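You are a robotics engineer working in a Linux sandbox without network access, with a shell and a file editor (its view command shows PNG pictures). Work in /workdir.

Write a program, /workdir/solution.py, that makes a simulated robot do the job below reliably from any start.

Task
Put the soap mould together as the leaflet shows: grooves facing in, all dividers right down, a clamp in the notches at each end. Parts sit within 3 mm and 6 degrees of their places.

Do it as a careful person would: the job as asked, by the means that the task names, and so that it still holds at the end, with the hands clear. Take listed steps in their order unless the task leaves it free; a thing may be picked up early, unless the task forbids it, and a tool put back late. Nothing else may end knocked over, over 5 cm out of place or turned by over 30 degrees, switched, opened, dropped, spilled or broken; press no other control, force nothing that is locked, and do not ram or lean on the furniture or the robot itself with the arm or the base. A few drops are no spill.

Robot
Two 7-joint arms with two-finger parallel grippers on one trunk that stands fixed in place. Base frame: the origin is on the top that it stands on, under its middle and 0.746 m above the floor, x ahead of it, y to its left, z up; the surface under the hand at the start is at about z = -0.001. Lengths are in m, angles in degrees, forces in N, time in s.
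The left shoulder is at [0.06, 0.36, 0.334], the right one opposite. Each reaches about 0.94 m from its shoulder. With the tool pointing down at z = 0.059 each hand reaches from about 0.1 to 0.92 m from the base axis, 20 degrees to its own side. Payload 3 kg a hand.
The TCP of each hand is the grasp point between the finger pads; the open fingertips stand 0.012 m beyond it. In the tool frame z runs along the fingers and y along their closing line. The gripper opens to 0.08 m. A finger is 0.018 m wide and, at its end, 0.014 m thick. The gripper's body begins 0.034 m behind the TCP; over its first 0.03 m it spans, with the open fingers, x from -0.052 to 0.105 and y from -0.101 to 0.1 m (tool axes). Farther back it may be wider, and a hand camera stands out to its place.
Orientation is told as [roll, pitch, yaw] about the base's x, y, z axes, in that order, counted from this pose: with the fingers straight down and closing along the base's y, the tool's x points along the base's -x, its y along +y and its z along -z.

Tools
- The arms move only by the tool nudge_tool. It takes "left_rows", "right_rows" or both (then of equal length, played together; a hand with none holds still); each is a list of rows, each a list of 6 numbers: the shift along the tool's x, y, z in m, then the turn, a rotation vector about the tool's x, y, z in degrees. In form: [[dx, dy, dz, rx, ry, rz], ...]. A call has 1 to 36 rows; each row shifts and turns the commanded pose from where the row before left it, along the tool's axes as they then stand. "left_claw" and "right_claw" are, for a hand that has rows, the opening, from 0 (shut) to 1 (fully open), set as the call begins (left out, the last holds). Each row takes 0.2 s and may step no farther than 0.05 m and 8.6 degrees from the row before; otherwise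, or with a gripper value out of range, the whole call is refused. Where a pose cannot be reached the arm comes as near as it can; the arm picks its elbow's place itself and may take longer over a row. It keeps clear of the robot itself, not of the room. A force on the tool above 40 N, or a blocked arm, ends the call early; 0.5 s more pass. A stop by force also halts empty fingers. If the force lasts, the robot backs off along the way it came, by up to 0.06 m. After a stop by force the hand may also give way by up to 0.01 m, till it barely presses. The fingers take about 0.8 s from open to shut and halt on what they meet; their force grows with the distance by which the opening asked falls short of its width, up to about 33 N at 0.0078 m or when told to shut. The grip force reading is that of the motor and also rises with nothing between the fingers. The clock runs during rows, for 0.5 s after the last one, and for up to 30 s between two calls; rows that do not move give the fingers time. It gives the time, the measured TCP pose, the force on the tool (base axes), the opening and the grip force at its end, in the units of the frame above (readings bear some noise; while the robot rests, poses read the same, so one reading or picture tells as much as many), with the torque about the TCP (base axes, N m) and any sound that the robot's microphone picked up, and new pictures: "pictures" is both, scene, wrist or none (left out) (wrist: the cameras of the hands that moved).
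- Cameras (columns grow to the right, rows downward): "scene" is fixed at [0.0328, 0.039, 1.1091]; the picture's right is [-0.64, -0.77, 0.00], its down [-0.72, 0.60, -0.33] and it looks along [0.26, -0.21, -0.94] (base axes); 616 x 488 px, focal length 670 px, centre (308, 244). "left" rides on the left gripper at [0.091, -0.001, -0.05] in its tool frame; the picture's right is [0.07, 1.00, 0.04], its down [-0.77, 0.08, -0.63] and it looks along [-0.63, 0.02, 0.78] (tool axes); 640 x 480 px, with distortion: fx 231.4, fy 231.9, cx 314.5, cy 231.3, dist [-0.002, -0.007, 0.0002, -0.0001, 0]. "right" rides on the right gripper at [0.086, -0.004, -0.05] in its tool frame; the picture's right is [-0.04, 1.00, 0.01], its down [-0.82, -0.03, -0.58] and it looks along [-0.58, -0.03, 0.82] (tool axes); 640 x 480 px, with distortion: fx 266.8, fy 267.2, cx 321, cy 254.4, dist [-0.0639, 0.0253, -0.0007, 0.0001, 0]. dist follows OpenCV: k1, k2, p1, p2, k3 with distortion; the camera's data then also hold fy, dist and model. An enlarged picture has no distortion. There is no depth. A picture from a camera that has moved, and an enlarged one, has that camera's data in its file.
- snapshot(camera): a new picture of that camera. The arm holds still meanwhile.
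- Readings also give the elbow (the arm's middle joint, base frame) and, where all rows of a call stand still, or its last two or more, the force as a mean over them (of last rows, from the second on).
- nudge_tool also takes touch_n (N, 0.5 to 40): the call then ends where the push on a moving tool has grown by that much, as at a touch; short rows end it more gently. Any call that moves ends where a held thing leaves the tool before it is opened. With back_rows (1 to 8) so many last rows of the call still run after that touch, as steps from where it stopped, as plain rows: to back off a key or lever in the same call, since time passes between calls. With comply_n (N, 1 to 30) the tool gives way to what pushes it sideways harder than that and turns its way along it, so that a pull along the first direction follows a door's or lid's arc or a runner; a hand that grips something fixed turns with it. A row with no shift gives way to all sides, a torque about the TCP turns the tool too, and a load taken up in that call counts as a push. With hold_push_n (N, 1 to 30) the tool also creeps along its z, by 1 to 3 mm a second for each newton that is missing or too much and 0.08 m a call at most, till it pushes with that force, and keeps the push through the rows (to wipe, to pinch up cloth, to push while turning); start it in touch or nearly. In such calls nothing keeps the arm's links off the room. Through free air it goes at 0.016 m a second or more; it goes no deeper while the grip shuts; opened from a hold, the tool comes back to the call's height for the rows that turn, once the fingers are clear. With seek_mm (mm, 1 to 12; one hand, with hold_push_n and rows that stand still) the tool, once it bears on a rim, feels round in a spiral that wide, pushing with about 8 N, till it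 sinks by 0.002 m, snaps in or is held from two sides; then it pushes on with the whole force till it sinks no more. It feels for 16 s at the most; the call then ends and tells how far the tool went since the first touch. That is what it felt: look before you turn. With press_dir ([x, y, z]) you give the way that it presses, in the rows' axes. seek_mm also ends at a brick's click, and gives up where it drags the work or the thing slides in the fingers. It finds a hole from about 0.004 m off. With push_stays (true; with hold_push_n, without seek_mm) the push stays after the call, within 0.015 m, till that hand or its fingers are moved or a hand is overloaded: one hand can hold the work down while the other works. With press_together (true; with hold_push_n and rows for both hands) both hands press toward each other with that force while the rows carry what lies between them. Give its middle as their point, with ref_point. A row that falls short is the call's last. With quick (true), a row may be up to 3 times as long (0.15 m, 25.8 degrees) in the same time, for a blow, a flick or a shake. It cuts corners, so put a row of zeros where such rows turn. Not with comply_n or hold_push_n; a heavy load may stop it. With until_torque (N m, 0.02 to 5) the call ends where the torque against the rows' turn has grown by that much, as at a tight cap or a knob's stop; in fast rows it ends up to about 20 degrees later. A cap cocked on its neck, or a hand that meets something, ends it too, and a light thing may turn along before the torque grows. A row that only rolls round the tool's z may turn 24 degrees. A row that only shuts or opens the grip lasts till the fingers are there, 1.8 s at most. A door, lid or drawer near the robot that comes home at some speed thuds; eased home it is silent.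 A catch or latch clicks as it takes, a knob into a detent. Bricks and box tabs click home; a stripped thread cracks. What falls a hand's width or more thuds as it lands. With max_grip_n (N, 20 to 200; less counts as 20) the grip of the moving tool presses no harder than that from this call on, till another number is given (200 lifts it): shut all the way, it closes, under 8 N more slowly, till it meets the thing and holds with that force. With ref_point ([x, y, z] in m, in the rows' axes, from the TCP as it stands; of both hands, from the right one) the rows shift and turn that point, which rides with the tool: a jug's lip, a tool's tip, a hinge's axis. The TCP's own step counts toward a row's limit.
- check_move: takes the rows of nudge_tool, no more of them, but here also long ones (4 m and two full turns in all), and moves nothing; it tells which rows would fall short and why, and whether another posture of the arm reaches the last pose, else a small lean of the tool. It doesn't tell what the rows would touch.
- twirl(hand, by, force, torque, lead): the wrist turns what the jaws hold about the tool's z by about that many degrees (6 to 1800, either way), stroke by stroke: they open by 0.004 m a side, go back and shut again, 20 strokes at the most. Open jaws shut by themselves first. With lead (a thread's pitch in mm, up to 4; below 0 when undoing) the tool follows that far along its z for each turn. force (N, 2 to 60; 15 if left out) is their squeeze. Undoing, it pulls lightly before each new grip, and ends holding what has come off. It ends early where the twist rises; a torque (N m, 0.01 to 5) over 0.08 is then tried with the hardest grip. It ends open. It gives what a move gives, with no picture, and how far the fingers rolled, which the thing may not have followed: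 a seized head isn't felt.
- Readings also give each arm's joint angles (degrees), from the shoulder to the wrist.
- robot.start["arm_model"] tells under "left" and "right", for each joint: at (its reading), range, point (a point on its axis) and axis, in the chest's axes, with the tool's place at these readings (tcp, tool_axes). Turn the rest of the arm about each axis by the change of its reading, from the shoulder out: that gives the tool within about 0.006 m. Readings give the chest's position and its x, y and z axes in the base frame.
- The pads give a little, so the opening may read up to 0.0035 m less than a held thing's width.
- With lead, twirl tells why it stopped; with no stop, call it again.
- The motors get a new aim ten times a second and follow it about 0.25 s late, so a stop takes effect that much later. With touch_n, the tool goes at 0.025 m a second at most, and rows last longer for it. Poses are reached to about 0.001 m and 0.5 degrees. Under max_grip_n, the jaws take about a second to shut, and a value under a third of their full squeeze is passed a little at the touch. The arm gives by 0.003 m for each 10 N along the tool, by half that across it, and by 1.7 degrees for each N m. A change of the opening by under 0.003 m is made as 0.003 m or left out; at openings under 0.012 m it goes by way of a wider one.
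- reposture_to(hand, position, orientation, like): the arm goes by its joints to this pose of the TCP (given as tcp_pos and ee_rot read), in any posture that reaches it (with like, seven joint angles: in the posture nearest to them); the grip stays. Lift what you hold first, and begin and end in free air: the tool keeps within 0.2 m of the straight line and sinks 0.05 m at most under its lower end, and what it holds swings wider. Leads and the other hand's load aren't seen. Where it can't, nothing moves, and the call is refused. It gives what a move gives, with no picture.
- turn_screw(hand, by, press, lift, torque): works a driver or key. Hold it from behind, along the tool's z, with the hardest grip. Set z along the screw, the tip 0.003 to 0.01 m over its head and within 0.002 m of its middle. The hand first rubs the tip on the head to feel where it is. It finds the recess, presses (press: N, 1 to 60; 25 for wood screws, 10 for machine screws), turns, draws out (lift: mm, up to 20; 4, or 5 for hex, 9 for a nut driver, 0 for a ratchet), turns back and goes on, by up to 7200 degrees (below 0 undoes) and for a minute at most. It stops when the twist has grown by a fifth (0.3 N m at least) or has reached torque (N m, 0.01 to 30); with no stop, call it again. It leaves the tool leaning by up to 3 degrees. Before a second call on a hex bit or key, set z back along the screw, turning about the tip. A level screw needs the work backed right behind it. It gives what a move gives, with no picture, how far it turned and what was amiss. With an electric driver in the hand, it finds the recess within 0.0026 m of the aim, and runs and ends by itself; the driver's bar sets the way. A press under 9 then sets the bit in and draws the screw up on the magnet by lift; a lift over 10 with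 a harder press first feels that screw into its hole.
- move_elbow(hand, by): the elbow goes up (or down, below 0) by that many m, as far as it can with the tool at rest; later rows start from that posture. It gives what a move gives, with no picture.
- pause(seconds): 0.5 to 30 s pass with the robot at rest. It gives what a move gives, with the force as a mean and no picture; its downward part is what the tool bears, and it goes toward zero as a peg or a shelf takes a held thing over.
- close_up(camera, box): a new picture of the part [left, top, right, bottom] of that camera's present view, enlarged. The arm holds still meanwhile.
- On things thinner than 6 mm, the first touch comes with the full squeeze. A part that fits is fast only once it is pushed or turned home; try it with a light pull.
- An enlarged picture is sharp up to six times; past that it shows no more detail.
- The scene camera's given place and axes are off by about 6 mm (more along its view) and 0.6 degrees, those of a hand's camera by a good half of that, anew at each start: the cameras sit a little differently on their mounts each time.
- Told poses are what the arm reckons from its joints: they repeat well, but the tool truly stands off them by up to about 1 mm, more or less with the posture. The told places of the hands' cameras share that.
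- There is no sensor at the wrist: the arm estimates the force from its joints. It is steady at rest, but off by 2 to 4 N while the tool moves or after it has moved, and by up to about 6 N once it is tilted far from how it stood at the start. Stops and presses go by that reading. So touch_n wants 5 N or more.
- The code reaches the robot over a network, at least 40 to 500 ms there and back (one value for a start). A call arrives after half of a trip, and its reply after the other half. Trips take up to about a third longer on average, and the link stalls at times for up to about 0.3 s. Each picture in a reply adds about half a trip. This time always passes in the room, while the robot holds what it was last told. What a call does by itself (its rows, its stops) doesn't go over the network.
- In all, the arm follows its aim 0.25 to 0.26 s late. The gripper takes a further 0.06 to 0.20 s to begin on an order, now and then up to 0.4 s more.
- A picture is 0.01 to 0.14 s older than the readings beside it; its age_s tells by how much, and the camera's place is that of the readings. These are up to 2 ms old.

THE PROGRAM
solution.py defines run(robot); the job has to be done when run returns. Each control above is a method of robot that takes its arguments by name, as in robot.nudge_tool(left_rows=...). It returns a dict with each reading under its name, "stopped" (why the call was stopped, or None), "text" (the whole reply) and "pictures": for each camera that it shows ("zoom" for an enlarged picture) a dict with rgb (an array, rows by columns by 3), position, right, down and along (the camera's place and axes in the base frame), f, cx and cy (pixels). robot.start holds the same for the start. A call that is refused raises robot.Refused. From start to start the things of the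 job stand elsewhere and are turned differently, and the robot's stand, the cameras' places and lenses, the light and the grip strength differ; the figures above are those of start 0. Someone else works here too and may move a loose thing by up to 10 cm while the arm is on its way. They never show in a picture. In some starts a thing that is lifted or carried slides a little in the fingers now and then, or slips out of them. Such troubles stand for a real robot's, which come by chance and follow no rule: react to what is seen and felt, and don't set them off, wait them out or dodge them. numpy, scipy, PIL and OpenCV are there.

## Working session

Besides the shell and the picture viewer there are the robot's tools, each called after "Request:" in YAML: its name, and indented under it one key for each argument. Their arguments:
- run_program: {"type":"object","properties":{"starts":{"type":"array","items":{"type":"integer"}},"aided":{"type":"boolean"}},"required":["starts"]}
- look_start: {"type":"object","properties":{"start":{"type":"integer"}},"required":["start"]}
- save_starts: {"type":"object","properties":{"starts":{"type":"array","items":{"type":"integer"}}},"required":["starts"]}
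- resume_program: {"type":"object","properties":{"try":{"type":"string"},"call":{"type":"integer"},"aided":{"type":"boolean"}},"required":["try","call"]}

Start 0 reads:
clock: 0.0
left_tcp_pos: [0.5856, -0.1036, 0.3369]
left_ee_rot: [0.0, 0.0, 0.0]
left_ft_force: [0.0, 0.0, 0.0]
left_torque: [0.0, 0.0, 0.0]
left_gripper_width: 0.08
left_grasp_force: 0.0
left_joint angles: [38.3, 28.1, 4.1, 78.5, -2.0, 73.4, 42.5]
left_elbow: [0.2299, 0.2182, 0.574]
right_tcp_pos: [0.4584, -0.4912, 0.2971]
right_ee_rot: [0.0, 0.0, 0.0]
right_ft_force: [0.0, 0.0, 0.0]
right_torque: [0.0, 0.0, 0.0]
right_gripper_width: 0.08
right_grasp_force: 0.0
right_joint angles: [-18.7, -19.8, 0.4, 145.2, 0.2, 54.6, -18.4]
right_elbow: [0.0319, -0.3502, 0.6591]
chest position: [0.0, -0.0, 0.3338]
chest axes: [[1.0, 0.0003, 0.0], [-0.0003, 1.0, 0.0], [0.0, 0.0, 1.0]]
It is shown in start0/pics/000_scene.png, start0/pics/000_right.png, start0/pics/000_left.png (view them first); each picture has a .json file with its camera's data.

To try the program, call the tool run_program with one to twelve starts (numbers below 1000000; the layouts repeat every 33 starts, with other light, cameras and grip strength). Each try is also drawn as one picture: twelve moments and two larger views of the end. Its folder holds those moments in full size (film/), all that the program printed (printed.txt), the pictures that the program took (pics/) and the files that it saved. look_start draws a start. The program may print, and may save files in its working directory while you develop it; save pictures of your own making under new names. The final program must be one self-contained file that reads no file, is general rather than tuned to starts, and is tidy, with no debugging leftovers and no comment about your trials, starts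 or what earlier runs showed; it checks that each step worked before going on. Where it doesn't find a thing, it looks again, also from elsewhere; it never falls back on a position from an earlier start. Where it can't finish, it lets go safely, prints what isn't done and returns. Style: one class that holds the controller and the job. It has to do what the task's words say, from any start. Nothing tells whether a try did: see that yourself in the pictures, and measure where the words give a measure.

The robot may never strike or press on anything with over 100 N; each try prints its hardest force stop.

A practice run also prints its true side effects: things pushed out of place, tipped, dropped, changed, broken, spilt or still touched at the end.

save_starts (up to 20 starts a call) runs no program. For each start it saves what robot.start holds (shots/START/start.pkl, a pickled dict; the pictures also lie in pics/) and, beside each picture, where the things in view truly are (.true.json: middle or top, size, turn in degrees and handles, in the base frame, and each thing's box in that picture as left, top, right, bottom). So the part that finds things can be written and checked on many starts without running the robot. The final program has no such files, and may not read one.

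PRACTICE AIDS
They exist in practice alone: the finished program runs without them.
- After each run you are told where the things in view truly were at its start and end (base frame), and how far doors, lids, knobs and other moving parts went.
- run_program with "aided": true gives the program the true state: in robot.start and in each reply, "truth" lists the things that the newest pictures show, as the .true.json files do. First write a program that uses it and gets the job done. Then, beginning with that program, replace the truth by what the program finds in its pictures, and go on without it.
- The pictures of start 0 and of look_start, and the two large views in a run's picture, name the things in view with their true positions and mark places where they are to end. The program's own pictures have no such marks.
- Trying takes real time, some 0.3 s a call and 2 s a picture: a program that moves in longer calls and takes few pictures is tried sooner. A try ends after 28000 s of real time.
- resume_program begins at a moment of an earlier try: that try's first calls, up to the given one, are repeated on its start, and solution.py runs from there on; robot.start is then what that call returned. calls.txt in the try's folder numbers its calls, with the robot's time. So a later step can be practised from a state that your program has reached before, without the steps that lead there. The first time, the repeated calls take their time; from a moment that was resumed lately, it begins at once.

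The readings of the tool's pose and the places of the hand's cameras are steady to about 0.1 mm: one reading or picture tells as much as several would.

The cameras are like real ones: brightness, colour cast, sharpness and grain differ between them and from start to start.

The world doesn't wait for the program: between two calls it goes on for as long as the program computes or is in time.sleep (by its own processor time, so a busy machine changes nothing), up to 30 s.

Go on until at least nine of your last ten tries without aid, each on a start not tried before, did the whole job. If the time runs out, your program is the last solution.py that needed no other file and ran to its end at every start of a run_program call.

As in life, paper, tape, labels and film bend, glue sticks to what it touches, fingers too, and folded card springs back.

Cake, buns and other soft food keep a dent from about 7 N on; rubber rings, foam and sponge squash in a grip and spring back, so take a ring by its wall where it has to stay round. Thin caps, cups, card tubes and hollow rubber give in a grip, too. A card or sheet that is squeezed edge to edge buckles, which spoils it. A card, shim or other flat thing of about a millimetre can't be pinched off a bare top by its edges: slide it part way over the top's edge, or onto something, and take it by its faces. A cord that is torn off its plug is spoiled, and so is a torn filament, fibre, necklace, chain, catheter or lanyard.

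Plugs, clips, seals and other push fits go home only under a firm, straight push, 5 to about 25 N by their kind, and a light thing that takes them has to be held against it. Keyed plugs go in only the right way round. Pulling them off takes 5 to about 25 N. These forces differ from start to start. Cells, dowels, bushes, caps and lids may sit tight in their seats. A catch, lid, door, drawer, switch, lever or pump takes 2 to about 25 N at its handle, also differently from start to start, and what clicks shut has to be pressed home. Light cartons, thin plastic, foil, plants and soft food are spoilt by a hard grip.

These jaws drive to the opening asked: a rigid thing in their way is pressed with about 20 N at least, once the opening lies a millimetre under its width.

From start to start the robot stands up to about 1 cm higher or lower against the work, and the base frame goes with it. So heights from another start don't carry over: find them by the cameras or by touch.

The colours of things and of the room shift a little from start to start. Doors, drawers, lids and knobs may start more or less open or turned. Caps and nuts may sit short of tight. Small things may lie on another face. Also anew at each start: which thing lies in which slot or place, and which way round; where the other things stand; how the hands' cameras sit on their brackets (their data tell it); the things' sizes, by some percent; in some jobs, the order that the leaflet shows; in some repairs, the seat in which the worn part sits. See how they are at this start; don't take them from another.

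```bash
cd /workdir && ls -laR . | head -50 && cat start0/pics/*.json && nproc && free -g && python3 -c "import cv2, scipy, numpy; print(cv2.__version__, scipy.__version__, numpy.__version__)"
```

```text
.:
total 16
drwxr-xr-x  4 agent agent 4096 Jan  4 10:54 .
drwxr-xr-x 22 root  root  4096 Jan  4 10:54 ..
drwxr-xr-x  2 agent agent 4096 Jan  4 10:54 pics
drwxr-xr-x  3 agent agent 4096 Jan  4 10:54 start0

./pics:
total 8
drwxr-xr-x 2 agent agent 4096 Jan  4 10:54 .
drwxr-xr-x 4 agent agent 4096 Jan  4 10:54 ..

./start0:
total 12
drwxr-xr-x 3 agent agent 4096 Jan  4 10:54 .
drwxr-xr-x 4 agent agent 4096 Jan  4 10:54 ..
drwxr-xr-x 2 agent agent 4096 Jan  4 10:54 pics

./start0/pics:
total 1296
drwxr-xr-x 2 agent agent   4096 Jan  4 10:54 .
drwxr-xr-x 3 agent agent   4096 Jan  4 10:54 ..
-rw-r--r-- 1 agent agent    277 Jan  1  1970 000_left.json
-rw-r--r-- 1 agent agent 496818 Jan  1  1970 000_left.png
-rw-r--r-- 1 agent agent    278 Jan  1  1970 000_right.json
-rw-r--r-- 1 agent agent 375311 Jan  1  1970 000_right.png
-rw-r--r-- 1 agent agent    196 Jan  1  1970 000_scene.json
-rw-r--r-- 1 agent agent 426014 Jan  1  1970 000_scene.png
{"position": [0.4953, -0.1056, 0.3866], "right": [-0.0707, 0.9968, -0.038], "down": [0.7719, 0.0788, 0.6309], "along": [0.6319, 0.0153, -0.7749], "f": 231.4, "cx": 314.5, "cy": 231.3, "fy": 231.9, "dist": [-0.002, -0.007, 0.0002, -0.0001, 0], "model": "radial", "age_s": 0.049}{"position": [0.3717, -0.4959, 0.3488], "right": [0.0391, 0.9992, -0.007], "down": [0.8167, -0.028, 0.5763], "along": [0.5757, -0.0283, -0.8172], "f": 266.8, "cx": 321.0, "cy": 254.4, "fy": 267.2, "dist": [-0.0639, 0.0253, -0.0007, 0.0001, 0], "model": "radial", "age_s": 0.055}{"position": [0.0328, 0.039, 1.1091], "right": [-0.6408, -0.7677, 0.0], "down": [-0.7236, 0.604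, -0.334], "along": [0.2564, -0.2141, -0.9426], "f": 670.4, "cx": 308.0, "cy": 244.0, "age_s": 0.037}2
               total        used        free      shared  buff/cache   available
Mem:               3           0           3           0           0           3
Swap:              0           0           0
4.12.0 1.16.1 2.3.5
```

View /workdir/start0/pics/000_scene.png

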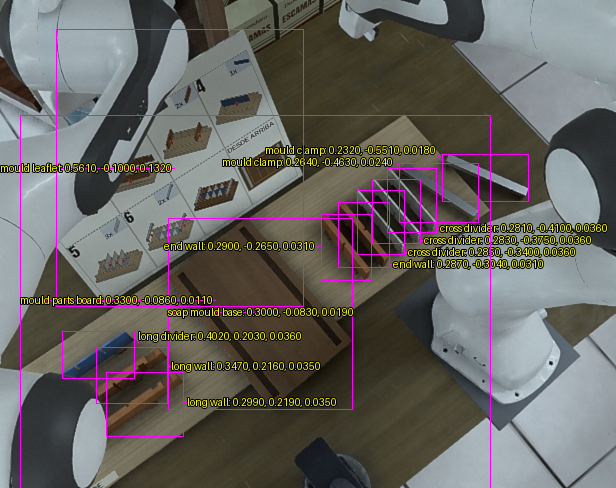

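View /workdir/start0/pics/000_right.png

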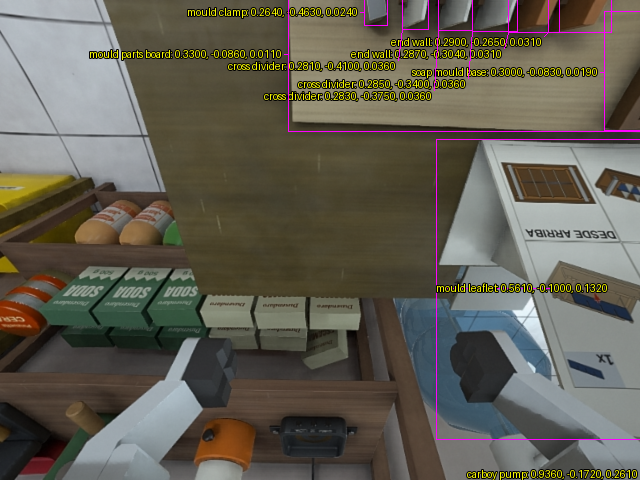

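View /workdir/start0/pics/000_left.png

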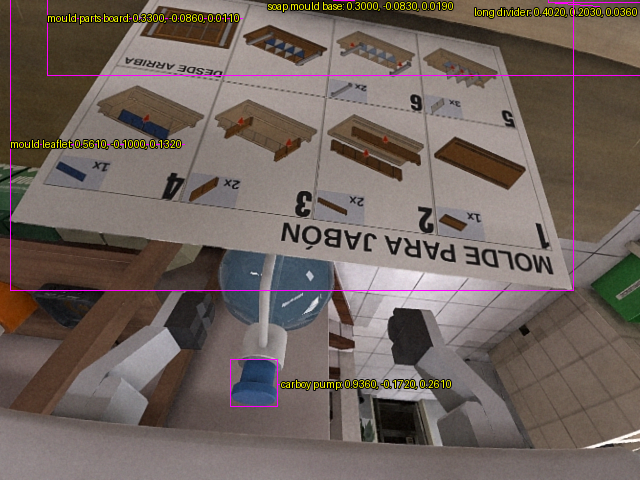

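Request:
save_starts:
  starts: [0,1,2,3,4,5,6,7,8,9,10,11,12,13,14,15,16,17,18,19]

```text
shots/0: start.pkl, pics/000_scene.true.json, pics/000_right.true.json, pics/000_left.true.json
shots/1: start.pkl, pics/000_scene.true.json, pics/000_right.true.json, pics/000_left.true.json
shots/2: start.pkl, pics/000_scene.true.json, pics/000_right.true.json, pics/000_left.true.json
shots/3: start.pkl, pics/000_scene.true.json, pics/000_right.true.json, pics/000_left.true.json
shots/4: start.pkl, pics/000_scene.true.json, pics/000_right.true.json, pics/000_left.true.json
shots/5: start.pkl, pics/000_scene.true.json, pics/000_right.true.json, pics/000_left.true.json
shots/6: start.pkl, pics/000_scene.true.json, pics/000_right.true.json, pics/000_left.true.json
shots/7: start.pkl, pics/000_scene.true.json, pics/000_right.true.json, pics/000_left.true.json
shots/8: start.pkl, pics/000_scene.true.json, pics/000_right.true.json, pics/000_left.true.json
shots/9: start.pkl, pics/000_scene.true.json, pics/000_right.true.json, pics/000_left.true.json
shots/10: start.pkl, pics/000_scene.true.json, pics/000_right.true.json, pics/000_left.true.json
shots/11: start.pkl, pics/000_scene.true.json, pics/000_right.true.json, pics/000_left.true.json
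shots/12: start.pkl, pics/000_scene.true.json, pics/000_right.true.json, pics/000_left.true.json
shots/13: start.pkl, pics/000_scene.true.json, pics/000_right.true.json, pics/000_left.true.json
shots/14: start.pkl, pics/000_scene.true.json, pics/000_right.true.json, pics/000_left.true.json
shots/15: start.pkl, pics/000_scene.true.json, pics/000_right.true.json, pics/000_left.true.json
shots/16: start.pkl, pics/000_scene.true.json, pics/000_right.true.json, pics/000_left.true.json
shots/17: start.pkl, pics/000_scene.true.json, pics/000_right.true.json, pics/000_left.true.json
shots/18: start.pkl, pics/000_scene.true.json, pics/000_right.true.json, pics/000_left.true.json
shots/19: start.pkl, pics/000_scene.true.json, pics/000_right.true.json, pics/000_left.true.json
```

Request:
look_start:
  start: 0

```text
clock: 0.0
left_tcp_pos: [0.5856, -0.1036, 0.3369]
left_ee_rot: [0.0, 0.0, 0.0]
left_ft_force: [0.0, 0.0, 0.0]
left_torque: [0.0, 0.0, 0.0]
left_gripper_width: 0.08
left_grasp_force: 0.0
left_joint angles: [38.3, 28.1, 4.1, 78.5, -2.0, 73.4, 42.5]
left_elbow: [0.2299, 0.2182, 0.574]
right_tcp_pos: [0.4584, -0.4912, 0.2971]
right_ee_rot: [0.0, 0.0, 0.0]
right_ft_force: [0.0, 0.0, 0.0]
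right_torque: [0.0, 0.0, 0.0]
right_gripper_width: 0.08
right_grasp_force: 0.0
right_joint angles: [-18.7, -19.8, 0.4, 145.2, 0.2, 54.6, -18.4]
right_elbow: [0.0319, -0.3502, 0.6591]
chest position: [0.0, -0.0, 0.3338]
chest axes: [[1.0, 0.0003, 0.0], [-0.0003, 1.0, 0.0], [0.0, 0.0, 1.0]]
pictures: runs/002_start0/pics/000_scene.png, runs/002_start0/pics/000_right.png, runs/002_start0/pics/000_left.png
```

Request:
save_starts:
  starts: [20,21,22,23,24,25,26,27,28,29,30,31,32]

```text
shots/20: start.pkl, pics/000_scene.true.json, pics/000_right.true.json, pics/000_left.true.json
shots/21: start.pkl, pics/000_scene.true.json, pics/000_right.true.json, pics/000_left.true.json
shots/22: start.pkl, pics/000_scene.true.json, pics/000_right.true.json, pics/000_left.true.json
shots/23: start.pkl, pics/000_scene.true.json, pics/000_right.true.json, pics/000_left.true.json
shots/24: start.pkl, pics/000_scene.true.json, pics/000_right.true.json, pics/000_left.true.json
shots/25: start.pkl, pics/000_scene.true.json, pics/000_right.true.json, pics/000_left.true.json
shots/26: start.pkl, pics/000_scene.true.json, pics/000_right.true.json, pics/000_left.true.json
shots/27: start.pkl, pics/000_scene.true.json, pics/000_right.true.json, pics/000_left.true.json
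shots/28: start.pkl, pics/000_scene.true.json, pics/000_right.true.json, pics/000_left.true.json
shots/29: start.pkl, pics/000_scene.true.json, pics/000_right.true.json, pics/000_left.true.json
shots/30: start.pkl, pics/000_scene.true.json, pics/000_right.true.json, pics/000_left.true.json
shots/31: start.pkl, pics/000_scene.true.json, pics/000_right.true.json, pics/000_left.true.json
shots/32: start.pkl, pics/000_scene.true.json, pics/000_right.true.json, pics/000_left.true.json
```

```bash
cd /workdir && ls shots/0 shots/0/pics && cat shots/0/pics/000_scene.true.json && python3 -c "
import pickle
d=pickle.load(open('shots/0/start.pkl','rb'))
for k,v in d.items():
    if k=='pictures':
        for c,p in v.items(): print(c,{a:(b.shape if a=='rgb' else b) for a,b in p.items()})
    else: print(k,v)
"
```

```text
shots/0:
pics
start.pkl

shots/0/pics:
000_left.json
000_left.png
000_left.true.json
000_right.json
000_right.png
000_right.true.json
000_scene.json
000_scene.png
000_scene.true.json
{"time_s": 0.0, "things": [{"name": "soap mould base", "centre": [0.3, -0.083, 0.019], "size": [0.283, 0.172, 0.02], "yaw": 0.0, "tilt": 1, "foot_top_z": [0.008, 0.03], "box": [168, 218, 352, 409]}, {"name": "long wall", "centre": [0.347, 0.216, 0.035], "size": [0.264, 0.012, 0.049], "yaw": 87.0, "tilt": 0, "foot_top_z": [0.01, 0.059], "box": [96, 347, 167, 403]}, {"name": "end wall", "centre": [0.29, -0.265, 0.031], "size": [0.127, 0.01, 0.041], "yaw": -3.0, "tilt": 0, "foot_top_z": [0.01, 0.051], "box": [321, 214, 371, 280]}, {"name": "mould clamp", "centre": [0.264, -0.463, 0.024], "size": [0.016, 0.154, 0.027], "yaw": 103.0, "tilt": 0, "foot_top_z": [0.01, 0.037], "box": [399, 163, 478, 222]}, {"name": "long wall", "centre": [0.299, 0.219, 0.035], "size": [0.264, 0.012, 0.049],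 "yaw": -93.0, "tilt": 0, "foot_top_z": [0.01, 0.059], "box": [106, 372, 183, 436]}, {"name": "end wall", "centre": [0.287, -0.304, 0.031], "size": [0.127, 0.01, 0.041], "yaw": 177.0, "tilt": 0, "foot_top_z": [0.01, 0.051], "box": [338, 202, 389, 267]}, {"name": "mould clamp", "centre": [0.232, -0.551, 0.018], "size": [0.016, 0.154, 0.027], "yaw": -64.0, "tilt": 4, "foot_top_z": [-0.001, 0.038], "box": [442, 154, 528, 201]}, {"name": "long divider", "centre": [0.402, 0.203, 0.036], "size": [0.187, 0.003, 0.051], "yaw": -93.0, "tilt": 4, "foot_top_z": [0.01, 0.061], "box": [62, 331, 134, 378]}, {"name": "cross divider", "centre": [0.285, -0.34, 0.036], "size": [0.127, 0.003, 0.051], "yaw": -3.0, "tilt": 4, "foot_top_z": [0.01, 0.061], "box": [357, 190, 404, 254]}, {"name": "cross divider", "centre": [0.283, -0.375, 0.036], "size": [0.127, 0.003, 0.051], "yaw": -3.0, "tilt": 4, "foot_top_z": [0.01, 0.061], "box": [372, 179, 420, 243]}, {"name": "cross divider", "centre": [0.281, -0.41, 0.036], "size": [0.127, 0.003, 0.051], "yaw": -3.0, "tilt": 4, "foot_top_z": [0.01, 0.061], "box": [387, 168, 436, 232]}, {"name": "mould leaflet", "centre": [0.561, -0.1, 0.132], "size": [0.42, 0.193, 0.265], "yaw": -93.0, "tilt": 0, "foot_top_z": [-0.001, 0.265], "box": [56, 29, 303, 306]}, {"name": "carboy pump", "centre": [0.936, -0.172, 0.261], "handles": [[0.936, -0.172, 0.269]], "moves": "slides", "axis": [0.0, 0.0, -1.0], "now": -0.0, "shut_open": [0.0, 0.03]}, {"name": "mould parts board", "centre": [0.33, -0.086, 0.011], "size": [0.878, 0.244, 0.022], "yaw": -93.0, "tilt": 0, "foot_top_z": [-0.001, 0.022], "box": [20, 115, 490, 488]}]}stopped None
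text clock: 0.0
left_tcp_pos: [0.5856, -0.1036, 0.3369]
left_ee_rot: [0.0, 0.0, 0.0]
left_ft_force: [0.0, 0.0, 0.0]
left_torque: [0.0, 0.0, 0.0]
left_gripper_width: 0.08
left_grasp_force: 0.0
left_joint angles: [38.3, 28.1, 4.1, 78.5, -2.0, 73.4, 42.5]
left_elbow: [0.2299, 0.2182, 0.574]
right_tcp_pos: [0.4584, -0.4912, 0.2971]
right_ee_rot: [0.0, 0.0, 0.0]
right_ft_force: [0.0, 0.0, 0.0]
right_torque: [0.0, 0.0, 0.0]
right_gripper_width: 0.08
right_grasp_force: 0.0
right_joint angles: [-18.7, -19.8, 0.4, 145.2, 0.2, 54.6, -18.4]
right_elbow: [0.0319, -0.3502, 0.6591]
chest position: [0.0, -0.0, 0.3338]
chest axes: [[1.0, 0.0003, 0.0], [-0.0003, 1.0, 0.0], [0.0, 0.0, 1.0]]
clock 0.0
left_tcp_pos [0.5856, -0.1036, 0.3369]
left_ee_rot [0.0, 0.0, 0.0]
left_ft_force [0.0, 0.0, 0.0]
left_torque [0.0, 0.0, 0.0]
left_gripper_width 0.08
left_grasp_force 0.0
left_joint angles [38.3, 28.1, 4.1, 78.5, -2.0, 73.4, 42.5]
left_elbow [0.2299, 0.2182, 0.574]
right_tcp_pos [0.4584, -0.4912, 0.2971]
right_ee_rot [0.0, 0.0, 0.0]
right_ft_force [0.0, 0.0, 0.0]
right_torque [0.0, 0.0, 0.0]
right_gripper_width 0.08
right_grasp_force 0.0
right_joint angles [-18.7, -19.8, 0.4, 145.2, 0.2, 54.6, -18.4]
right_elbow [0.0319, -0.3502, 0.6591]
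chest position [0.0, -0.0, 0.3338]
chest axes [[1.0, 0.0003, 0.0], [-0.0003, 1.0, 0.0], [0.0, 0.0, 1.0]]
scene {'position': array([0.0328, 0.039 , 1.1091]), 'right': array([-0.6408, -0.7677,  0.    ]), 'down': array([-0.7236,  0.604 , -0.334 ]), 'along': array([ 0.2564, -0.2141, -0.9426]), 'f': 670.4, 'cx': 308.0, 'cy': 244.0, 'age_s': 0.037, 'rgb': (488, 616, 3)}
right {'position': array([ 0.3717, -0.4959,  0.3488]), 'right': array([ 0.0391,  0.9992, -0.007 ]), 'down': array([ 0.8167, -0.028 ,  0.5763]), 'along': array([ 0.5757, -0.0283, -0.8172]), 'f': 266.8, 'cx': 321.0, 'cy': 254.4, 'fy': 267.2, 'dist': array([-0.0639,  0.0253, -0.0007,  0.0001,  0.    ]), 'model': 'radial', 'age_s': 0.055, 'rgb': (480, 640, 3)}
left {'position': array([ 0.4953, -0.1056,  0.3866]), 'right': array([-0.0707,  0.9968, -0.038 ]), 'down': array([0.7719, 0.0788, 0.6309]), 'along': array([ 0.6319,  0.0153, -0.7749]), 'f': 231.4, 'cx': 314.5, 'cy': 231.3, 'fy': 231.9, 'dist': array([-0.002 , -0.007 ,  0.0002, -0.0001,  0.    ]), 'model': 'radial', 'age_s': 0.049, 'rgb': (480, 640, 3)}
arm_model {'left': {'at': [38.27, 28.06, 4.13, 78.55, -2.0, 73.43, 42.47], 'range': [[-164.0, 164.0], [-99.0, 99.0], [-164.0, 164.0], [6.0, 174.0], [-164.0, 164.0], [-33.0, 179.0], [-209.0, 119.0]], 'point': [[0.06, 0.36, 0.0], [0.06, 0.36, 0.0], [0.1767, 0.2679, 0.2789], [0.23, 0.2183, 0.2402], [0.5207, -0.0441, 0.21], [0.5207, -0.0441, 0.21], [0.5856, -0.1036, 0.103]], 'axis': [[0.0, 0.0, -1.0], [0.6194, 0.7851, 0.0], [-0.3692, 0.2913, -0.8825], [0.6677, 0.7437, -0.0339], [-0.7069, 0.6476, 0.2846], [0.6754, 0.7374, -0.0005], [-0.0002, 0.0008, 1.0]], 'slides': [False, False, False, False, False, False, False], 'tcp': [0.5856, -0.1037, 0.003], 'tool_axes': [[-1.0, 0.0003, -0.0002], [0.0003, 1.0, -0.0008], [0.0002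, -0.0008, -1.0]]}, 'right': {'at': [-18.73, -19.83, 0.45, 145.21, 0.17, 54.62, -18.4], 'range': [[-164.0, 164.0], [-99.0, 99.0], [-164.0, 164.0], [6.0, 174.0], [-164.0, 164.0], [-33.0, 179.0], [-209.0, 119.0]], 'point': [[0.06, -0.36, 0.0], [0.06, -0.36, 0.0], [-0.0415, -0.3256, 0.2973], [0.0322, -0.3499, 0.3253], [0.3746, -0.4636, 0.1702], [0.3746, -0.4636, 0.1702], [0.4581, -0.4914, 0.0632]], 'axis': [[0.0, 0.0, 1.0], [0.321, 0.9471, 0.0], [-0.3213, 0.1089, 0.9407], [0.314, 0.9494, -0.0027], [0.7736, -0.2575, -0.579], [0.3157, 0.9489, -0.0002], [-0.0001, -0.0002, -1.0]], 'slides': [False, False, False, False, False, False, False], 'tcp': [0.4581, -0.4914, -0.0368], 'tool_axes': [[-1.0, 0.0, 0.0001], [0.0, 1.0, -0.0002], [-0.0001, -0.0002, -1.0]]}}
```

```bash
cd /workdir && mkdir -p dev && cat > dev/truth.py <<'E'
import json,pickle
for s in range(33):
    T={}
    d=pickle.load(open(f'shots/{s}/start.pkl','rb'))
    print('==',s,d['left_tcp_pos'],d['right_tcp_pos'],d['pictures']['scene']['position'],d['pictures']['scene']['along'],d['pictures']['scene']['f'],d['pictures']['scene']['rgb'].shape)
    for c in ['scene','left','right']:
        for t in json.load(open(f'shots/{s}/pics/000_{c}.true.json'))['things']:
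            T[(t['name'],tuple(t.get('centre',t.get('top',[]))))]=t
    for k in sorted(T):
        t=T[k]
        print('  ',t['name'],t.get('centre'),t.get('size'),t.get('yaw'),t.get('tilt'),t.get('foot_top_z'))
E
python3 dev/truth.py | head -180
```

```text
== 0 [0.5856, -0.1036, 0.3369] [0.4584, -0.4912, 0.2971] [0.0328 0.039  1.1091] [ 0.2564 -0.2141 -0.9426] 670.4 (488, 616, 3)
   carboy pump [0.936, -0.172, 0.261] None None None None
   cross divider [0.281, -0.41, 0.036] [0.127, 0.003, 0.051] -3.0 4 [0.01, 0.061]
   cross divider [0.283, -0.375, 0.036] [0.127, 0.003, 0.051] -3.0 4 [0.01, 0.061]
   cross divider [0.285, -0.34, 0.036] [0.127, 0.003, 0.051] -3.0 4 [0.01, 0.061]
   end wall [0.287, -0.304, 0.031] [0.127, 0.01, 0.041] 177.0 0 [0.01, 0.051]
   end wall [0.29, -0.265, 0.031] [0.127, 0.01, 0.041] -3.0 0 [0.01, 0.051]
   long divider [0.402, 0.203, 0.036] [0.187, 0.003, 0.051] -93.0 4 [0.01, 0.061]
   long wall [0.299, 0.219, 0.035] [0.264, 0.012, 0.049] -93.0 0 [0.01, 0.059]
   long wall [0.347, 0.216, 0.035] [0.264, 0.012, 0.049] 87.0 0 [0.01, 0.059]
   mould clamp [0.232, -0.551, 0.018] [0.016, 0.154, 0.027] -64.0 4 [-0.001, 0.038]
   mould clamp [0.264, -0.463, 0.024] [0.016, 0.154, 0.027] 103.0 0 [0.01, 0.037]
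   mould leaflet [0.561, -0.1, 0.132] [0.42, 0.193, 0.265] -93.0 0 [-0.001, 0.265]
   mould parts board [0.33, -0.086, 0.011] [0.878, 0.244, 0.022] -93.0 0 [-0.001, 0.022]
   soap mould base [0.3, -0.083, 0.019] [0.283, 0.172, 0.02] 0.0 1 [0.008, 0.03]
== 1 [0.5667, 0.22, 0.2626] [0.5621, -0.1908, 0.2709] [0.1312 0.8372 0.707 ] [ 0.2478 -0.7187 -0.6497] 496.9 (488, 616, 3)
   carboy pump [0.927, -0.018, 0.261] None None None None
   cross divider [0.253, -0.18, 0.033] [0.121, 0.003, 0.048] -8.0 4 [0.009, 0.058]
   cross divider [0.258, -0.147, 0.033] [0.121, 0.003, 0.048] -8.0 4 [0.009, 0.058]
   cross divider [0.263, -0.114, 0.033] [0.121, 0.003, 0.048] -8.0 4 [0.009, 0.058]
   end wall [0.268, -0.077, 0.029] [0.121, 0.009, 0.039] 172.0 0 [0.009, 0.048]
   end wall [0.274, -0.04, 0.029] [0.121, 0.009, 0.039] -8.0 0 [0.009, 0.048]
   lantern button [0.819, -0.482, 0.164] None None None None
   long divider [0.416, 0.394, 0.033] [0.178, 0.003, 0.048] -98.0 5 [0.009, 0.058]
   long wall [0.323, 0.417, 0.033] [0.251, 0.011, 0.046] -98.0 0 [0.009, 0.056]
   long wall [0.369, 0.411, 0.033] [0.251, 0.011, 0.046] -99.0 0 [0.009, 0.056]
   mould clamp [0.25, -0.343, 0.017] [0.015, 0.147, 0.026] 160.0 4 [-0.001, 0.036]
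   mould clamp [0.251, -0.234, 0.022] [0.015, 0.147, 0.026] -106.0 0 [0.009, 0.035]
   mould leaflet [0.556, 0.092, 0.132] [0.42, 0.193, 0.265] -98.0 0 [-0.001, 0.264]
   mould parts board [0.327, 0.126, 0.01] [0.836, 0.232, 0.021] -98.0 0 [-0.001, 0.02]
   rechargeable lantern [0.868, -0.503, 0.23] [0.089, 0.089, 0.192] -113.0 0 [0.134, 0.326]
   soap mould base [0.315, 0.138, 0.019] [0.269, 0.163, 0.019] -98.0 0 [0.009, 0.028]
== 2 [0.6043, -0.0337, 0.3198] [0.3444, -0.4943, 0.2629] [-0.024  -0.0748  1.0764] [ 0.3375 -0.0809 -0.9378] 633.9 (488, 616, 3)
   carboy pump [0.968, -0.051, 0.259] None None None None
   cross divider [0.375, -0.401, 0.032] [0.126, 0.003, 0.05] 13.0 4 [0.007, 0.058]
   cross divider [0.383, -0.435, 0.032] [0.126, 0.003, 0.05] 13.0 4 [0.007, 0.058]
   cross divider [0.392, -0.469, 0.032] [0.126, 0.003, 0.05] 13.0 4 [0.007, 0.058]
   end wall [0.358, -0.328, 0.028] [0.126, 0.01, 0.041] 13.0 0 [0.007, 0.048]
   end wall [0.367, -0.366, 0.028] [0.126, 0.01, 0.041] -167.0 0 [0.007, 0.048]
   long divider [0.331, 0.148, 0.032] [0.186, 0.003, 0.05] -77.0 4 [0.007, 0.058]
   long wall [0.228, 0.134, 0.032] [0.262, 0.012, 0.048] -77.0 0 [0.007, 0.056]
   long wall [0.276, 0.145, 0.032] [0.262, 0.012, 0.048] 103.0 0 [0.007, 0.056]
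   mould clamp [0.375, -0.602, 0.01] [0.016, 0.153, 0.027] 66.0 0 [-0.003, 0.024]
   mould clamp [0.428, -0.508, 0.021] [0.016, 0.153, 0.027] 98.0 0 [0.007, 0.034]
   mould leaflet [0.572, -0.093, 0.129] [0.42, 0.193, 0.265] -77.0 0 [-0.003, 0.262]
   mould parts board [0.345, -0.147, 0.008] [0.873, 0.242, 0.022] -77.0 0 [-0.003, 0.019]
   soap mould base [0.329, -0.147, 0.017] [0.281, 0.171, 0.019] -75.0 0 [0.007, 0.027]
== 3 [0.4884, 0.3016, 0.317] [0.512, -0.1187, 0.3038] [0.0469 0.1516 1.0849] [ 0.1665 -0.1524 -0.9742] 670.4 (488, 616, 3)
   cross divider [0.262, -0.167, 0.029] [0.126, 0.003, 0.05] -11.0 4 [0.004, 0.054]
   cross divider [0.268, -0.133, 0.029] [0.126, 0.003, 0.05] -11.0 4 [0.004, 0.054]
   cross divider [0.275, -0.098, 0.029] [0.126, 0.003, 0.05] -11.0 4 [0.004, 0.054]
   end wall [0.282, -0.063, 0.024] [0.126, 0.01, 0.041] 169.0 0 [0.004, 0.045]
   end wall [0.29, -0.025, 0.024] [0.126, 0.01, 0.041] -11.0 0 [0.004, 0.045]
   lantern button [0.744, -0.444, 0.159] None None None None
   long divider [0.465, 0.42, 0.029] [0.186, 0.003, 0.05] -101.0 4 [0.004, 0.054]
   long wall [0.365, 0.45, 0.028] [0.262, 0.012, 0.048] -101.0 0 [0.004, 0.052]
   long wall [0.412, 0.44, 0.028] [0.262, 0.012, 0.048] 79.0 0 [0.004, 0.052]
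   mould clamp [0.21, -0.242, 0.012] [0.016, 0.153, 0.027] -116.0 4 [-0.007, 0.031]
   mould clamp [0.271, -0.215, 0.017] [0.016, 0.153, 0.027] 74.0 0 [0.004, 0.031]
   mould leaflet [0.581, 0.1, 0.126] [0.42, 0.193, 0.265] -101.0 0 [-0.007, 0.259]
   mould parts board [0.354, 0.145, 0.004] [0.873, 0.242, 0.022] -101.0 0 [-0.007, 0.016]
   soap mould base [0.34, 0.16, 0.014] [0.281, 0.171, 0.019] -98.0 0 [0.004, 0.023]
== 4 [0.5646, -0.0833, 0.3218] [0.4596, -0.4899, 0.3173] [-0.0087 -0.8043  0.6952] [ 0.4247  0.6156 -0.6638] 555.0 (488, 616, 3)
   carboy pump [0.938, -0.108, 0.253] None None None None
   cross divider [0.282, -0.375, 0.028] [0.129, 0.003, 0.052] -1.0 4 [0.002, 0.054]
   cross divider [0.283, -0.339, 0.028] [0.129, 0.003, 0.052] -1.0 4 [0.002, 0.054]
   cross divider [0.284, -0.303, 0.028] [0.129, 0.003, 0.052] -1.0 4 [0.002, 0.054]
   end wall [0.285, -0.266, 0.023] [0.129, 0.01, 0.042] 179.0 0 [0.002, 0.044]
   end wall [0.286, -0.226, 0.023] [0.129, 0.01, 0.042] -1.0 0 [0.002, 0.044]
   long divider [0.384, 0.253, 0.028] [0.191, 0.003, 0.052] -91.0 4 [0.002, 0.054]
   long wall [0.279, 0.265, 0.027] [0.268, 0.012, 0.05] -91.0 0 [0.002, 0.052]
   long wall [0.328, 0.264, 0.027] [0.268, 0.012, 0.05] 89.0 0 [0.002, 0.052]
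   mould clamp [0.263, -0.423, 0.016] [0.016, 0.157, 0.028] 71.0 0 [0.002, 0.03]
   mould clamp [0.268, -0.484, 0.016] [0.016, 0.157, 0.028] -91.0 0 [0.002, 0.03]
   mould leaflet [0.552, -0.049, 0.124] [0.42, 0.193, 0.265] -91.0 0 [-0.009, 0.256]
   mould parts board [0.32, -0.044, 0.002] [0.893, 0.248, 0.023] -91.0 0 [-0.009, 0.014]
   soap mould base [0.283, -0.06, 0.011] [0.288, 0.175, 0.02] -176.0 1 [-0.001, 0.022]
== 5 [0.4788, -0.0793, 0.2593] [0.3623, -0.4938, 0.3] [ 0.028  -0.1757  1.1158] [ 0.2558 -0.0461 -0.9656] 513.7 (488, 616, 3)
   cross divider [0.376, -0.365, 0.03] [0.125, 0.003, 0.05] 13.0 4 [0.004, 0.055]
   cross divider [0.384, -0.399, 0.03] [0.125, 0.003, 0.05] 13.0 4 [0.004, 0.055]
   cross divider [0.391, -0.432, 0.03] [0.125, 0.003, 0.05] 13.0 4 [0.004, 0.055]
   end wall [0.36, -0.292, 0.025] [0.125, 0.01, 0.04] 13.0 0 [0.005, 0.045]
   end wall [0.368, -0.33, 0.025] [0.125, 0.01, 0.04] -167.0 0 [0.005, 0.045]
   long divider [0.339, 0.182, 0.03] [0.185, 0.003, 0.05] -77.0 4 [0.004, 0.055]
   long wall [0.237, 0.168, 0.029] [0.26, 0.012, 0.048] -77.0 0 [0.005, 0.053]
   long wall [0.284, 0.179, 0.029] [0.26, 0.012, 0.048] 103.0 0 [0.005, 0.053]
   mould clamp [0.346, -0.505, 0.013] [0.015, 0.152, 0.027] 97.0 4 [-0.006, 0.032]
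   mould clamp [0.406, -0.609, 0.007] [0.015, 0.152, 0.027] -102.0 180 [-0.006, 0.021]
   mould leaflet [0.575, -0.061, 0.127] [0.42, 0.193, 0.265] -77.0 0 [-0.006, 0.259]
   mould parts board [0.349, -0.112, 0.005] [0.866, 0.241, 0.022] -77.0 0 [-0.006, 0.016]
   soap mould base [0.305, -0.091, 0.013] [0.279, 0.169, 0.019] -6.0 1 [0.002, 0.025]
== 6 [0.5516, 0.0904, 0.3263] [0.567, -0.3188, 0.264] [-0.603  -1.8563  0.88  ] [ 0.4297  0.8323 -0.3502] 670.4 (488, 616, 3)
   carboy pump [0.921, 0.074, 0.259] None None None None
   cross divider [0.277, -0.183, 0.034] [0.129, 0.003, 0.051] 3.0 4 [0.008, 0.059]
   cross divider [0.279, -0.218, 0.034] [0.129, 0.003, 0.051] 3.0 4 [0.008, 0.059]
   cross divider [0.301, -0.247, 0.033] [0.129, 0.003, 0.051] 1.0 11 [0.008, 0.059]
   end wall [0.273, -0.106, 0.029] [0.129, 0.01, 0.042] 3.0 0 [0.008, 0.049]
   end wall [0.275, -0.146, 0.029] [0.129, 0.01, 0.042] -177.0 0 [0.008, 0.049]
   lantern button [0.842, -0.47, 0.161] None None None None
   long divider [0.336, 0.377, 0.034] [0.19, 0.003, 0.051] -87.0 4 [0.008, 0.059]
   long wall [0.23, 0.382, 0.033] [0.267, 0.012, 0.05] -87.0 0 [0.008, 0.057]
   long wall [0.279, 0.385, 0.033] [0.267, 0.012, 0.05] 93.0 0 [0.008, 0.057]
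   mould clamp [0.246, -0.367, 0.016] [0.016, 0.156, 0.028] 138.0 4 [-0.003, 0.036]
   mould clamp [0.273, -0.294, 0.022] [0.016, 0.156, 0.028] -76.0 0 [0.008, 0.036]
   mould leaflet [0.526, 0.089, 0.13] [0.42, 0.193, 0.265] -87.0 0 [-0.003, 0.262]
   mould parts board [0.294, 0.078, 0.008] [0.891, 0.248, 0.023] -87.0 0 [-0.003, 0.02]
   rechargeable lantern [0.887, -0.498, 0.225] [0.087, 0.087, 0.186] -122.0 0 [0.132, 0.318]
   soap mould base [0.263, 0.112, 0.017] [0.287, 0.174, 0.02] 171.0 1 [0.005, 0.028]
== 7 [0.516, 0.0249, 0.287] [0.4408, -0.462, 0.2693] [ 0.0036 -0.0392  1.1072] [ 0.2932 -0.0151 -0.9559] 595.8 (488, 616, 3)
   carboy pump [0.952, 0.035, 0.253] None None None None
   cross divider [0.348, -0.298, 0.026] [0.123, 0.003, 0.049] 11.0 5 [0.001, 0.05]
   cross divider [0.348, -0.256, 0.026] [0.123, 0.003, 0.049] 8.0 7 [0.001, 0.05]
   cross divider [0.354, -0.331, 0.026] [0.123, 0.003, 0.049] 11.0 5 [0.001, 0.05]
   end wall [0.328, -0.193, 0.021] [0.123, 0.009, 0.04] -170.0 0 [0.001, 0.041]
   end wall [0.335, -0.23, 0.021] [0.123, 0.009, 0.04] -169.0 0 [0.001, 0.041]
   long divider [0.325, 0.272, 0.026] [0.181, 0.003, 0.049] -79.0 5 [0.001, 0.05]
   long wall [0.224, 0.263, 0.025] [0.255, 0.011, 0.047] -79.0 0 [0.001, 0.048]
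   long wall [0.27, 0.272, 0.025] [0.255, 0.011, 0.047] 101.0 0 [0.001, 0.048]
   mould clamp [0.367, -0.376, 0.014] [0.015, 0.149, 0.026] 93.0 0 [0.001, 0.028]
   mould clamp [0.41, -0.516, 0.004] [0.015, 0.149, 0.026] 142.0 0 [-0.009, 0.017]
   mould leaflet [0.563, -0.011, 0.123] [0.42, 0.193, 0.265] -78.0 0 [-0.009, 0.256]
   mould parts board [0.324, -0.016, 0.002] [0.85, 0.236, 0.022] -79.0 0 [-0.009, 0.012]
   soap mould base [0.321, -0.023, 0.011] [0.274, 0.166, 0.019] -84.0 0 [0.001, 0.02]
== 8 [0.5219, -0.0953, 0.2973] [0.4371, -0.464, 0.2757] [-0.0047  0.1257  1.0828] [ 0.3056 -0.2353 -0.9226] 581.0 (488, 616, 3)
   carboy pump [0.918, -0.162, 0.254] None None None None
   cross divider [0.267, -0.398, 0.028] [0.129, 0.003, 0.051] -3.0 4 [0.003, 0.054]
   cross divider [0.269, -0.362, 0.028] [0.129, 0.003, 0.051] -3.0 4 [0.003, 0.054]
   cross divider [0.27, -0.327, 0.028] [0.129, 0.003, 0.051] -3.0 4 [0.003, 0.054]
   end wall [0.272, -0.29, 0.024] [0.129, 0.01, 0.042] 177.0 0 [0.003, 0.044]
   end wall [0.274, -0.25, 0.024] [0.129, 0.01, 0.042] -3.0 0 [0.003, 0.044]
   lantern button [0.806, -0.669, 0.156] None None None None
   long divider [0.382, 0.225, 0.028] [0.19, 0.003, 0.051] -93.0 4 [0.003, 0.054]
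   long wall [0.277, 0.24, 0.027] [0.267, 0.012, 0.049] -93.0 0 [0.003, 0.052]
   long wall [0.327, 0.238, 0.027] [0.267, 0.012, 0.049] 87.0 0 [0.003, 0.052]
   mould clamp [0.194, -0.453, 0.011] [0.016, 0.156, 0.028] -83.0 4 [-0.008, 0.031]
   mould clamp [0.235, -0.536, 0.006] [0.016, 0.156, 0.028] -82.0 0 [-0.008, 0.02]
   mould leaflet [0.544, -0.08, 0.124] [0.42, 0.193, 0.265] -93.0 0 [-0.008, 0.257]
   mould parts board [0.312, -0.069, 0.003] [0.891, 0.247, 0.023] -93.0 0 [-0.008, 0.015]
   soap mould base [0.292, -0.068, 0.013] [0.287, 0.174, 0.02] -93.0 0 [0.003, 0.023]
== 9 [0.552, -0.0919, 0.2951] [0.0692, -0.7797, 0.3264] [-0.0088 -0.0198  1.1689] [ 0.2486 -0.063  -0.9666] 670.4 (488, 616, 3)
   carboy pump [0.906, -0.264, 0.254] None None None None
   cross divider [0.227, -0.435, 0.029] [0.129, 0.003, 0.052] -10.0 4 [0.003, 0.055]
   cross divider [0.232, -0.4, 0.029] [0.129, 0.003, 0.052] -10.0 4 [0.003, 0.055]
   cross divider [0.238, -0.365, 0.029] [0.129, 0.003, 0.052] -10.0 4 [0.003, 0.055]
   end wall [0.244, -0.329, 0.024] [0.129, 0.01, 0.042] 170.0 0 [0.003, 0.045]
   end wall [0.251, -0.29, 0.024] [0.129, 0.01, 0.042] -10.0 0 [0.003, 0.045]
   long divider [0.415, 0.17, 0.029] [0.19, 0.003, 0.052] -100.0 4 [0.003, 0.055]
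   long wall [0.313, 0.197, 0.028] [0.267, 0.012, 0.05] -100.0 0 [0.003, 0.053]
   long wall [0.361, 0.189, 0.028] [0.267, 0.012, 0.05] 80.0 0 [0.003, 0.053]
   mould clamp [0.165, -0.554, 0.012] [0.016, 0.156, 0.028] -35.0 4 [-0.008, 0.031]
   mould clamp [0.231, -0.481, 0.017] [0.016, 0.156, 0.028] -109.0 0 [0.003, 0.031]
   mould leaflet [0.539, -0.152, 0.125] [0.42, 0.193, 0.265] -100.0 0 [-0.008, 0.258]
   mould parts board [0.311, -0.114, 0.004] [0.891, 0.248, 0.023] -100.0 0 [-0.008, 0.015]
   soap mould base [0.278, -0.093, 0.013] [0.287, 0.174, 0.02] -37.0 0 [0.003, 0.023]
== 10 [0.548, 0.1922, 0.2433] [0.596, -0.2671, 0.2504] [-0.0281  0.7811  0.7358] [ 0.2676 -0.683  -0.6797] 514.7 (488, 616, 3)
   carboy pump [0.957, 0.04, 0.253] None None None None
   cross divider [0.302, -0.193, 0.025] [0.122, 0.003, 0.049] 0.0 4 [0.001, 0.05]
   cross divider [0.303, -0.16, 0.025] [0.122, 0.003, 0.049] 0.0 4 [0.001, 0.05]
   cross divider [0.303, -0.126, 0.025] [0.122, 0.003, 0.049] 0.0 4 [0.001, 0.05]
   end wall [0.303, -0.091, 0.021] [0.122, 0.009, 0.039] 180.0 0 [0.001, 0.04]
   end wall [0.303, -0.054, 0.021] [0.122, 0.009, 0.039] 0.0 0 [0.001, 0.04]
   long divider [0.386, 0.399, 0.025] [0.18, 0.003, 0.049] -90.0 4 [0.001, 0.05]
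   long wall [0.286, 0.409, 0.024] [0.252, 0.011, 0.047] -90.0 0 [0.001, 0.048]
   long wall [0.333, 0.409, 0.024] [0.252, 0.011, 0.047] 90.0 0 [0.001, 0.048]
   mould clamp [0.317, -0.239, 0.014] [0.015, 0.148, 0.026] 81.0 0 [0.001, 0.027]
   mould leaflet [0.57, 0.106, 0.123] [0.42, 0.193, 0.265] -90.0 0 [-0.009, 0.256]
   mould parts board [0.332, 0.119, 0.001] [0.842, 0.234, 0.022] -90.0 0 [-0.009, 0.012]
   rechargeable lantern [0.95, -0.492, 0.213] [0.081, 0.081, 0.174] -84.0 0 [0.126, 0.3]
   soap mould base [0.313, 0.119, 0.01] [0.271, 0.165, 0.019] -90.0 0 [0.001, 0.02]
== 11 [0.5287, 0.3071, 0.3371] [0.6146, -0.2769, 0.2689] [-0.0151  0.1035  1.0995] [ 0.2605 -0.037  -0.9648] 579.9 (488, 616, 3)
   carboy pump [0.922, -0.007, 0.258] None None None None
   cross divider [0.244, -0.186, 0.032] [0.128, 0.003, 0.051] -7.0 4 [0.007, 0.058]
   cross divider [0.248, -0.151, 0.032] [0.128, 0.003, 0.051] -7.0 4 [0.007, 0.058]
   cross divider [0.253, -0.116, 0.032] [0.128, 0.003, 0.051] -7.0 4 [0.007, 0.058]
   end wall [0.258, -0.079, 0.028] [0.128, 0.01, 0.041] 173.0 0 [0.007, 0.048]
   end wall [0.262, -0.04, 0.028] [0.128, 0.01, 0.041] -7.0 0 [0.007, 0.048]
   long divider [0.407, 0.423, 0.032] [0.189, 0.003, 0.051] -97.0 4 [0.007, 0.058]
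   long wall [0.304, 0.446, 0.032] [0.266, 0.012, 0.049] -97.0 0 [0.007, 0.056]
   long wall [0.353, 0.44, 0.032] [0.266, 0.012, 0.049] 83.0 0 [0.007, 0.056]
   mould clamp [0.222, -0.228, 0.021] [0.016, 0.156, 0.028] 93.0 0 [0.007, 0.034]Traceback (most recent call last):
  File "/workdir/dev/truth.py", line 11, in <module>
    print('  ',t['name'],t.get('centre'),t.get('size'),t.get('yaw'),t.get('tilt'),t.get('foot_top_z'))
    ~~~~~^^^^^^^^^^^^^^^^^^^^^^^^^^^^^^^^^^^^^^^^^^^^^^^^^^^^^^^^^^^^^^^^^^^^^^^^^^^^^^^^^^^^^^^^^^^^^
BrokenPipeError: [Errno 32] Broken pipe
```

```bash
cd /workdir && python3 -c "
from PIL import Image
import numpy as np
for j in range(3):
    M=Image.new('RGB',(4*500,3*400))
    for i in range(12):
        s=j*12+i
        if s>32: break
        im=Image.open(f'shots/{s}/pics/000_scene.png').resize((500,400),Image.LANCZOS)
        M.paste(im,((i%4)*500,(i//4)*400))
    M.save(f'dev/m{j}.png')
"
```

```text
(no output)
```

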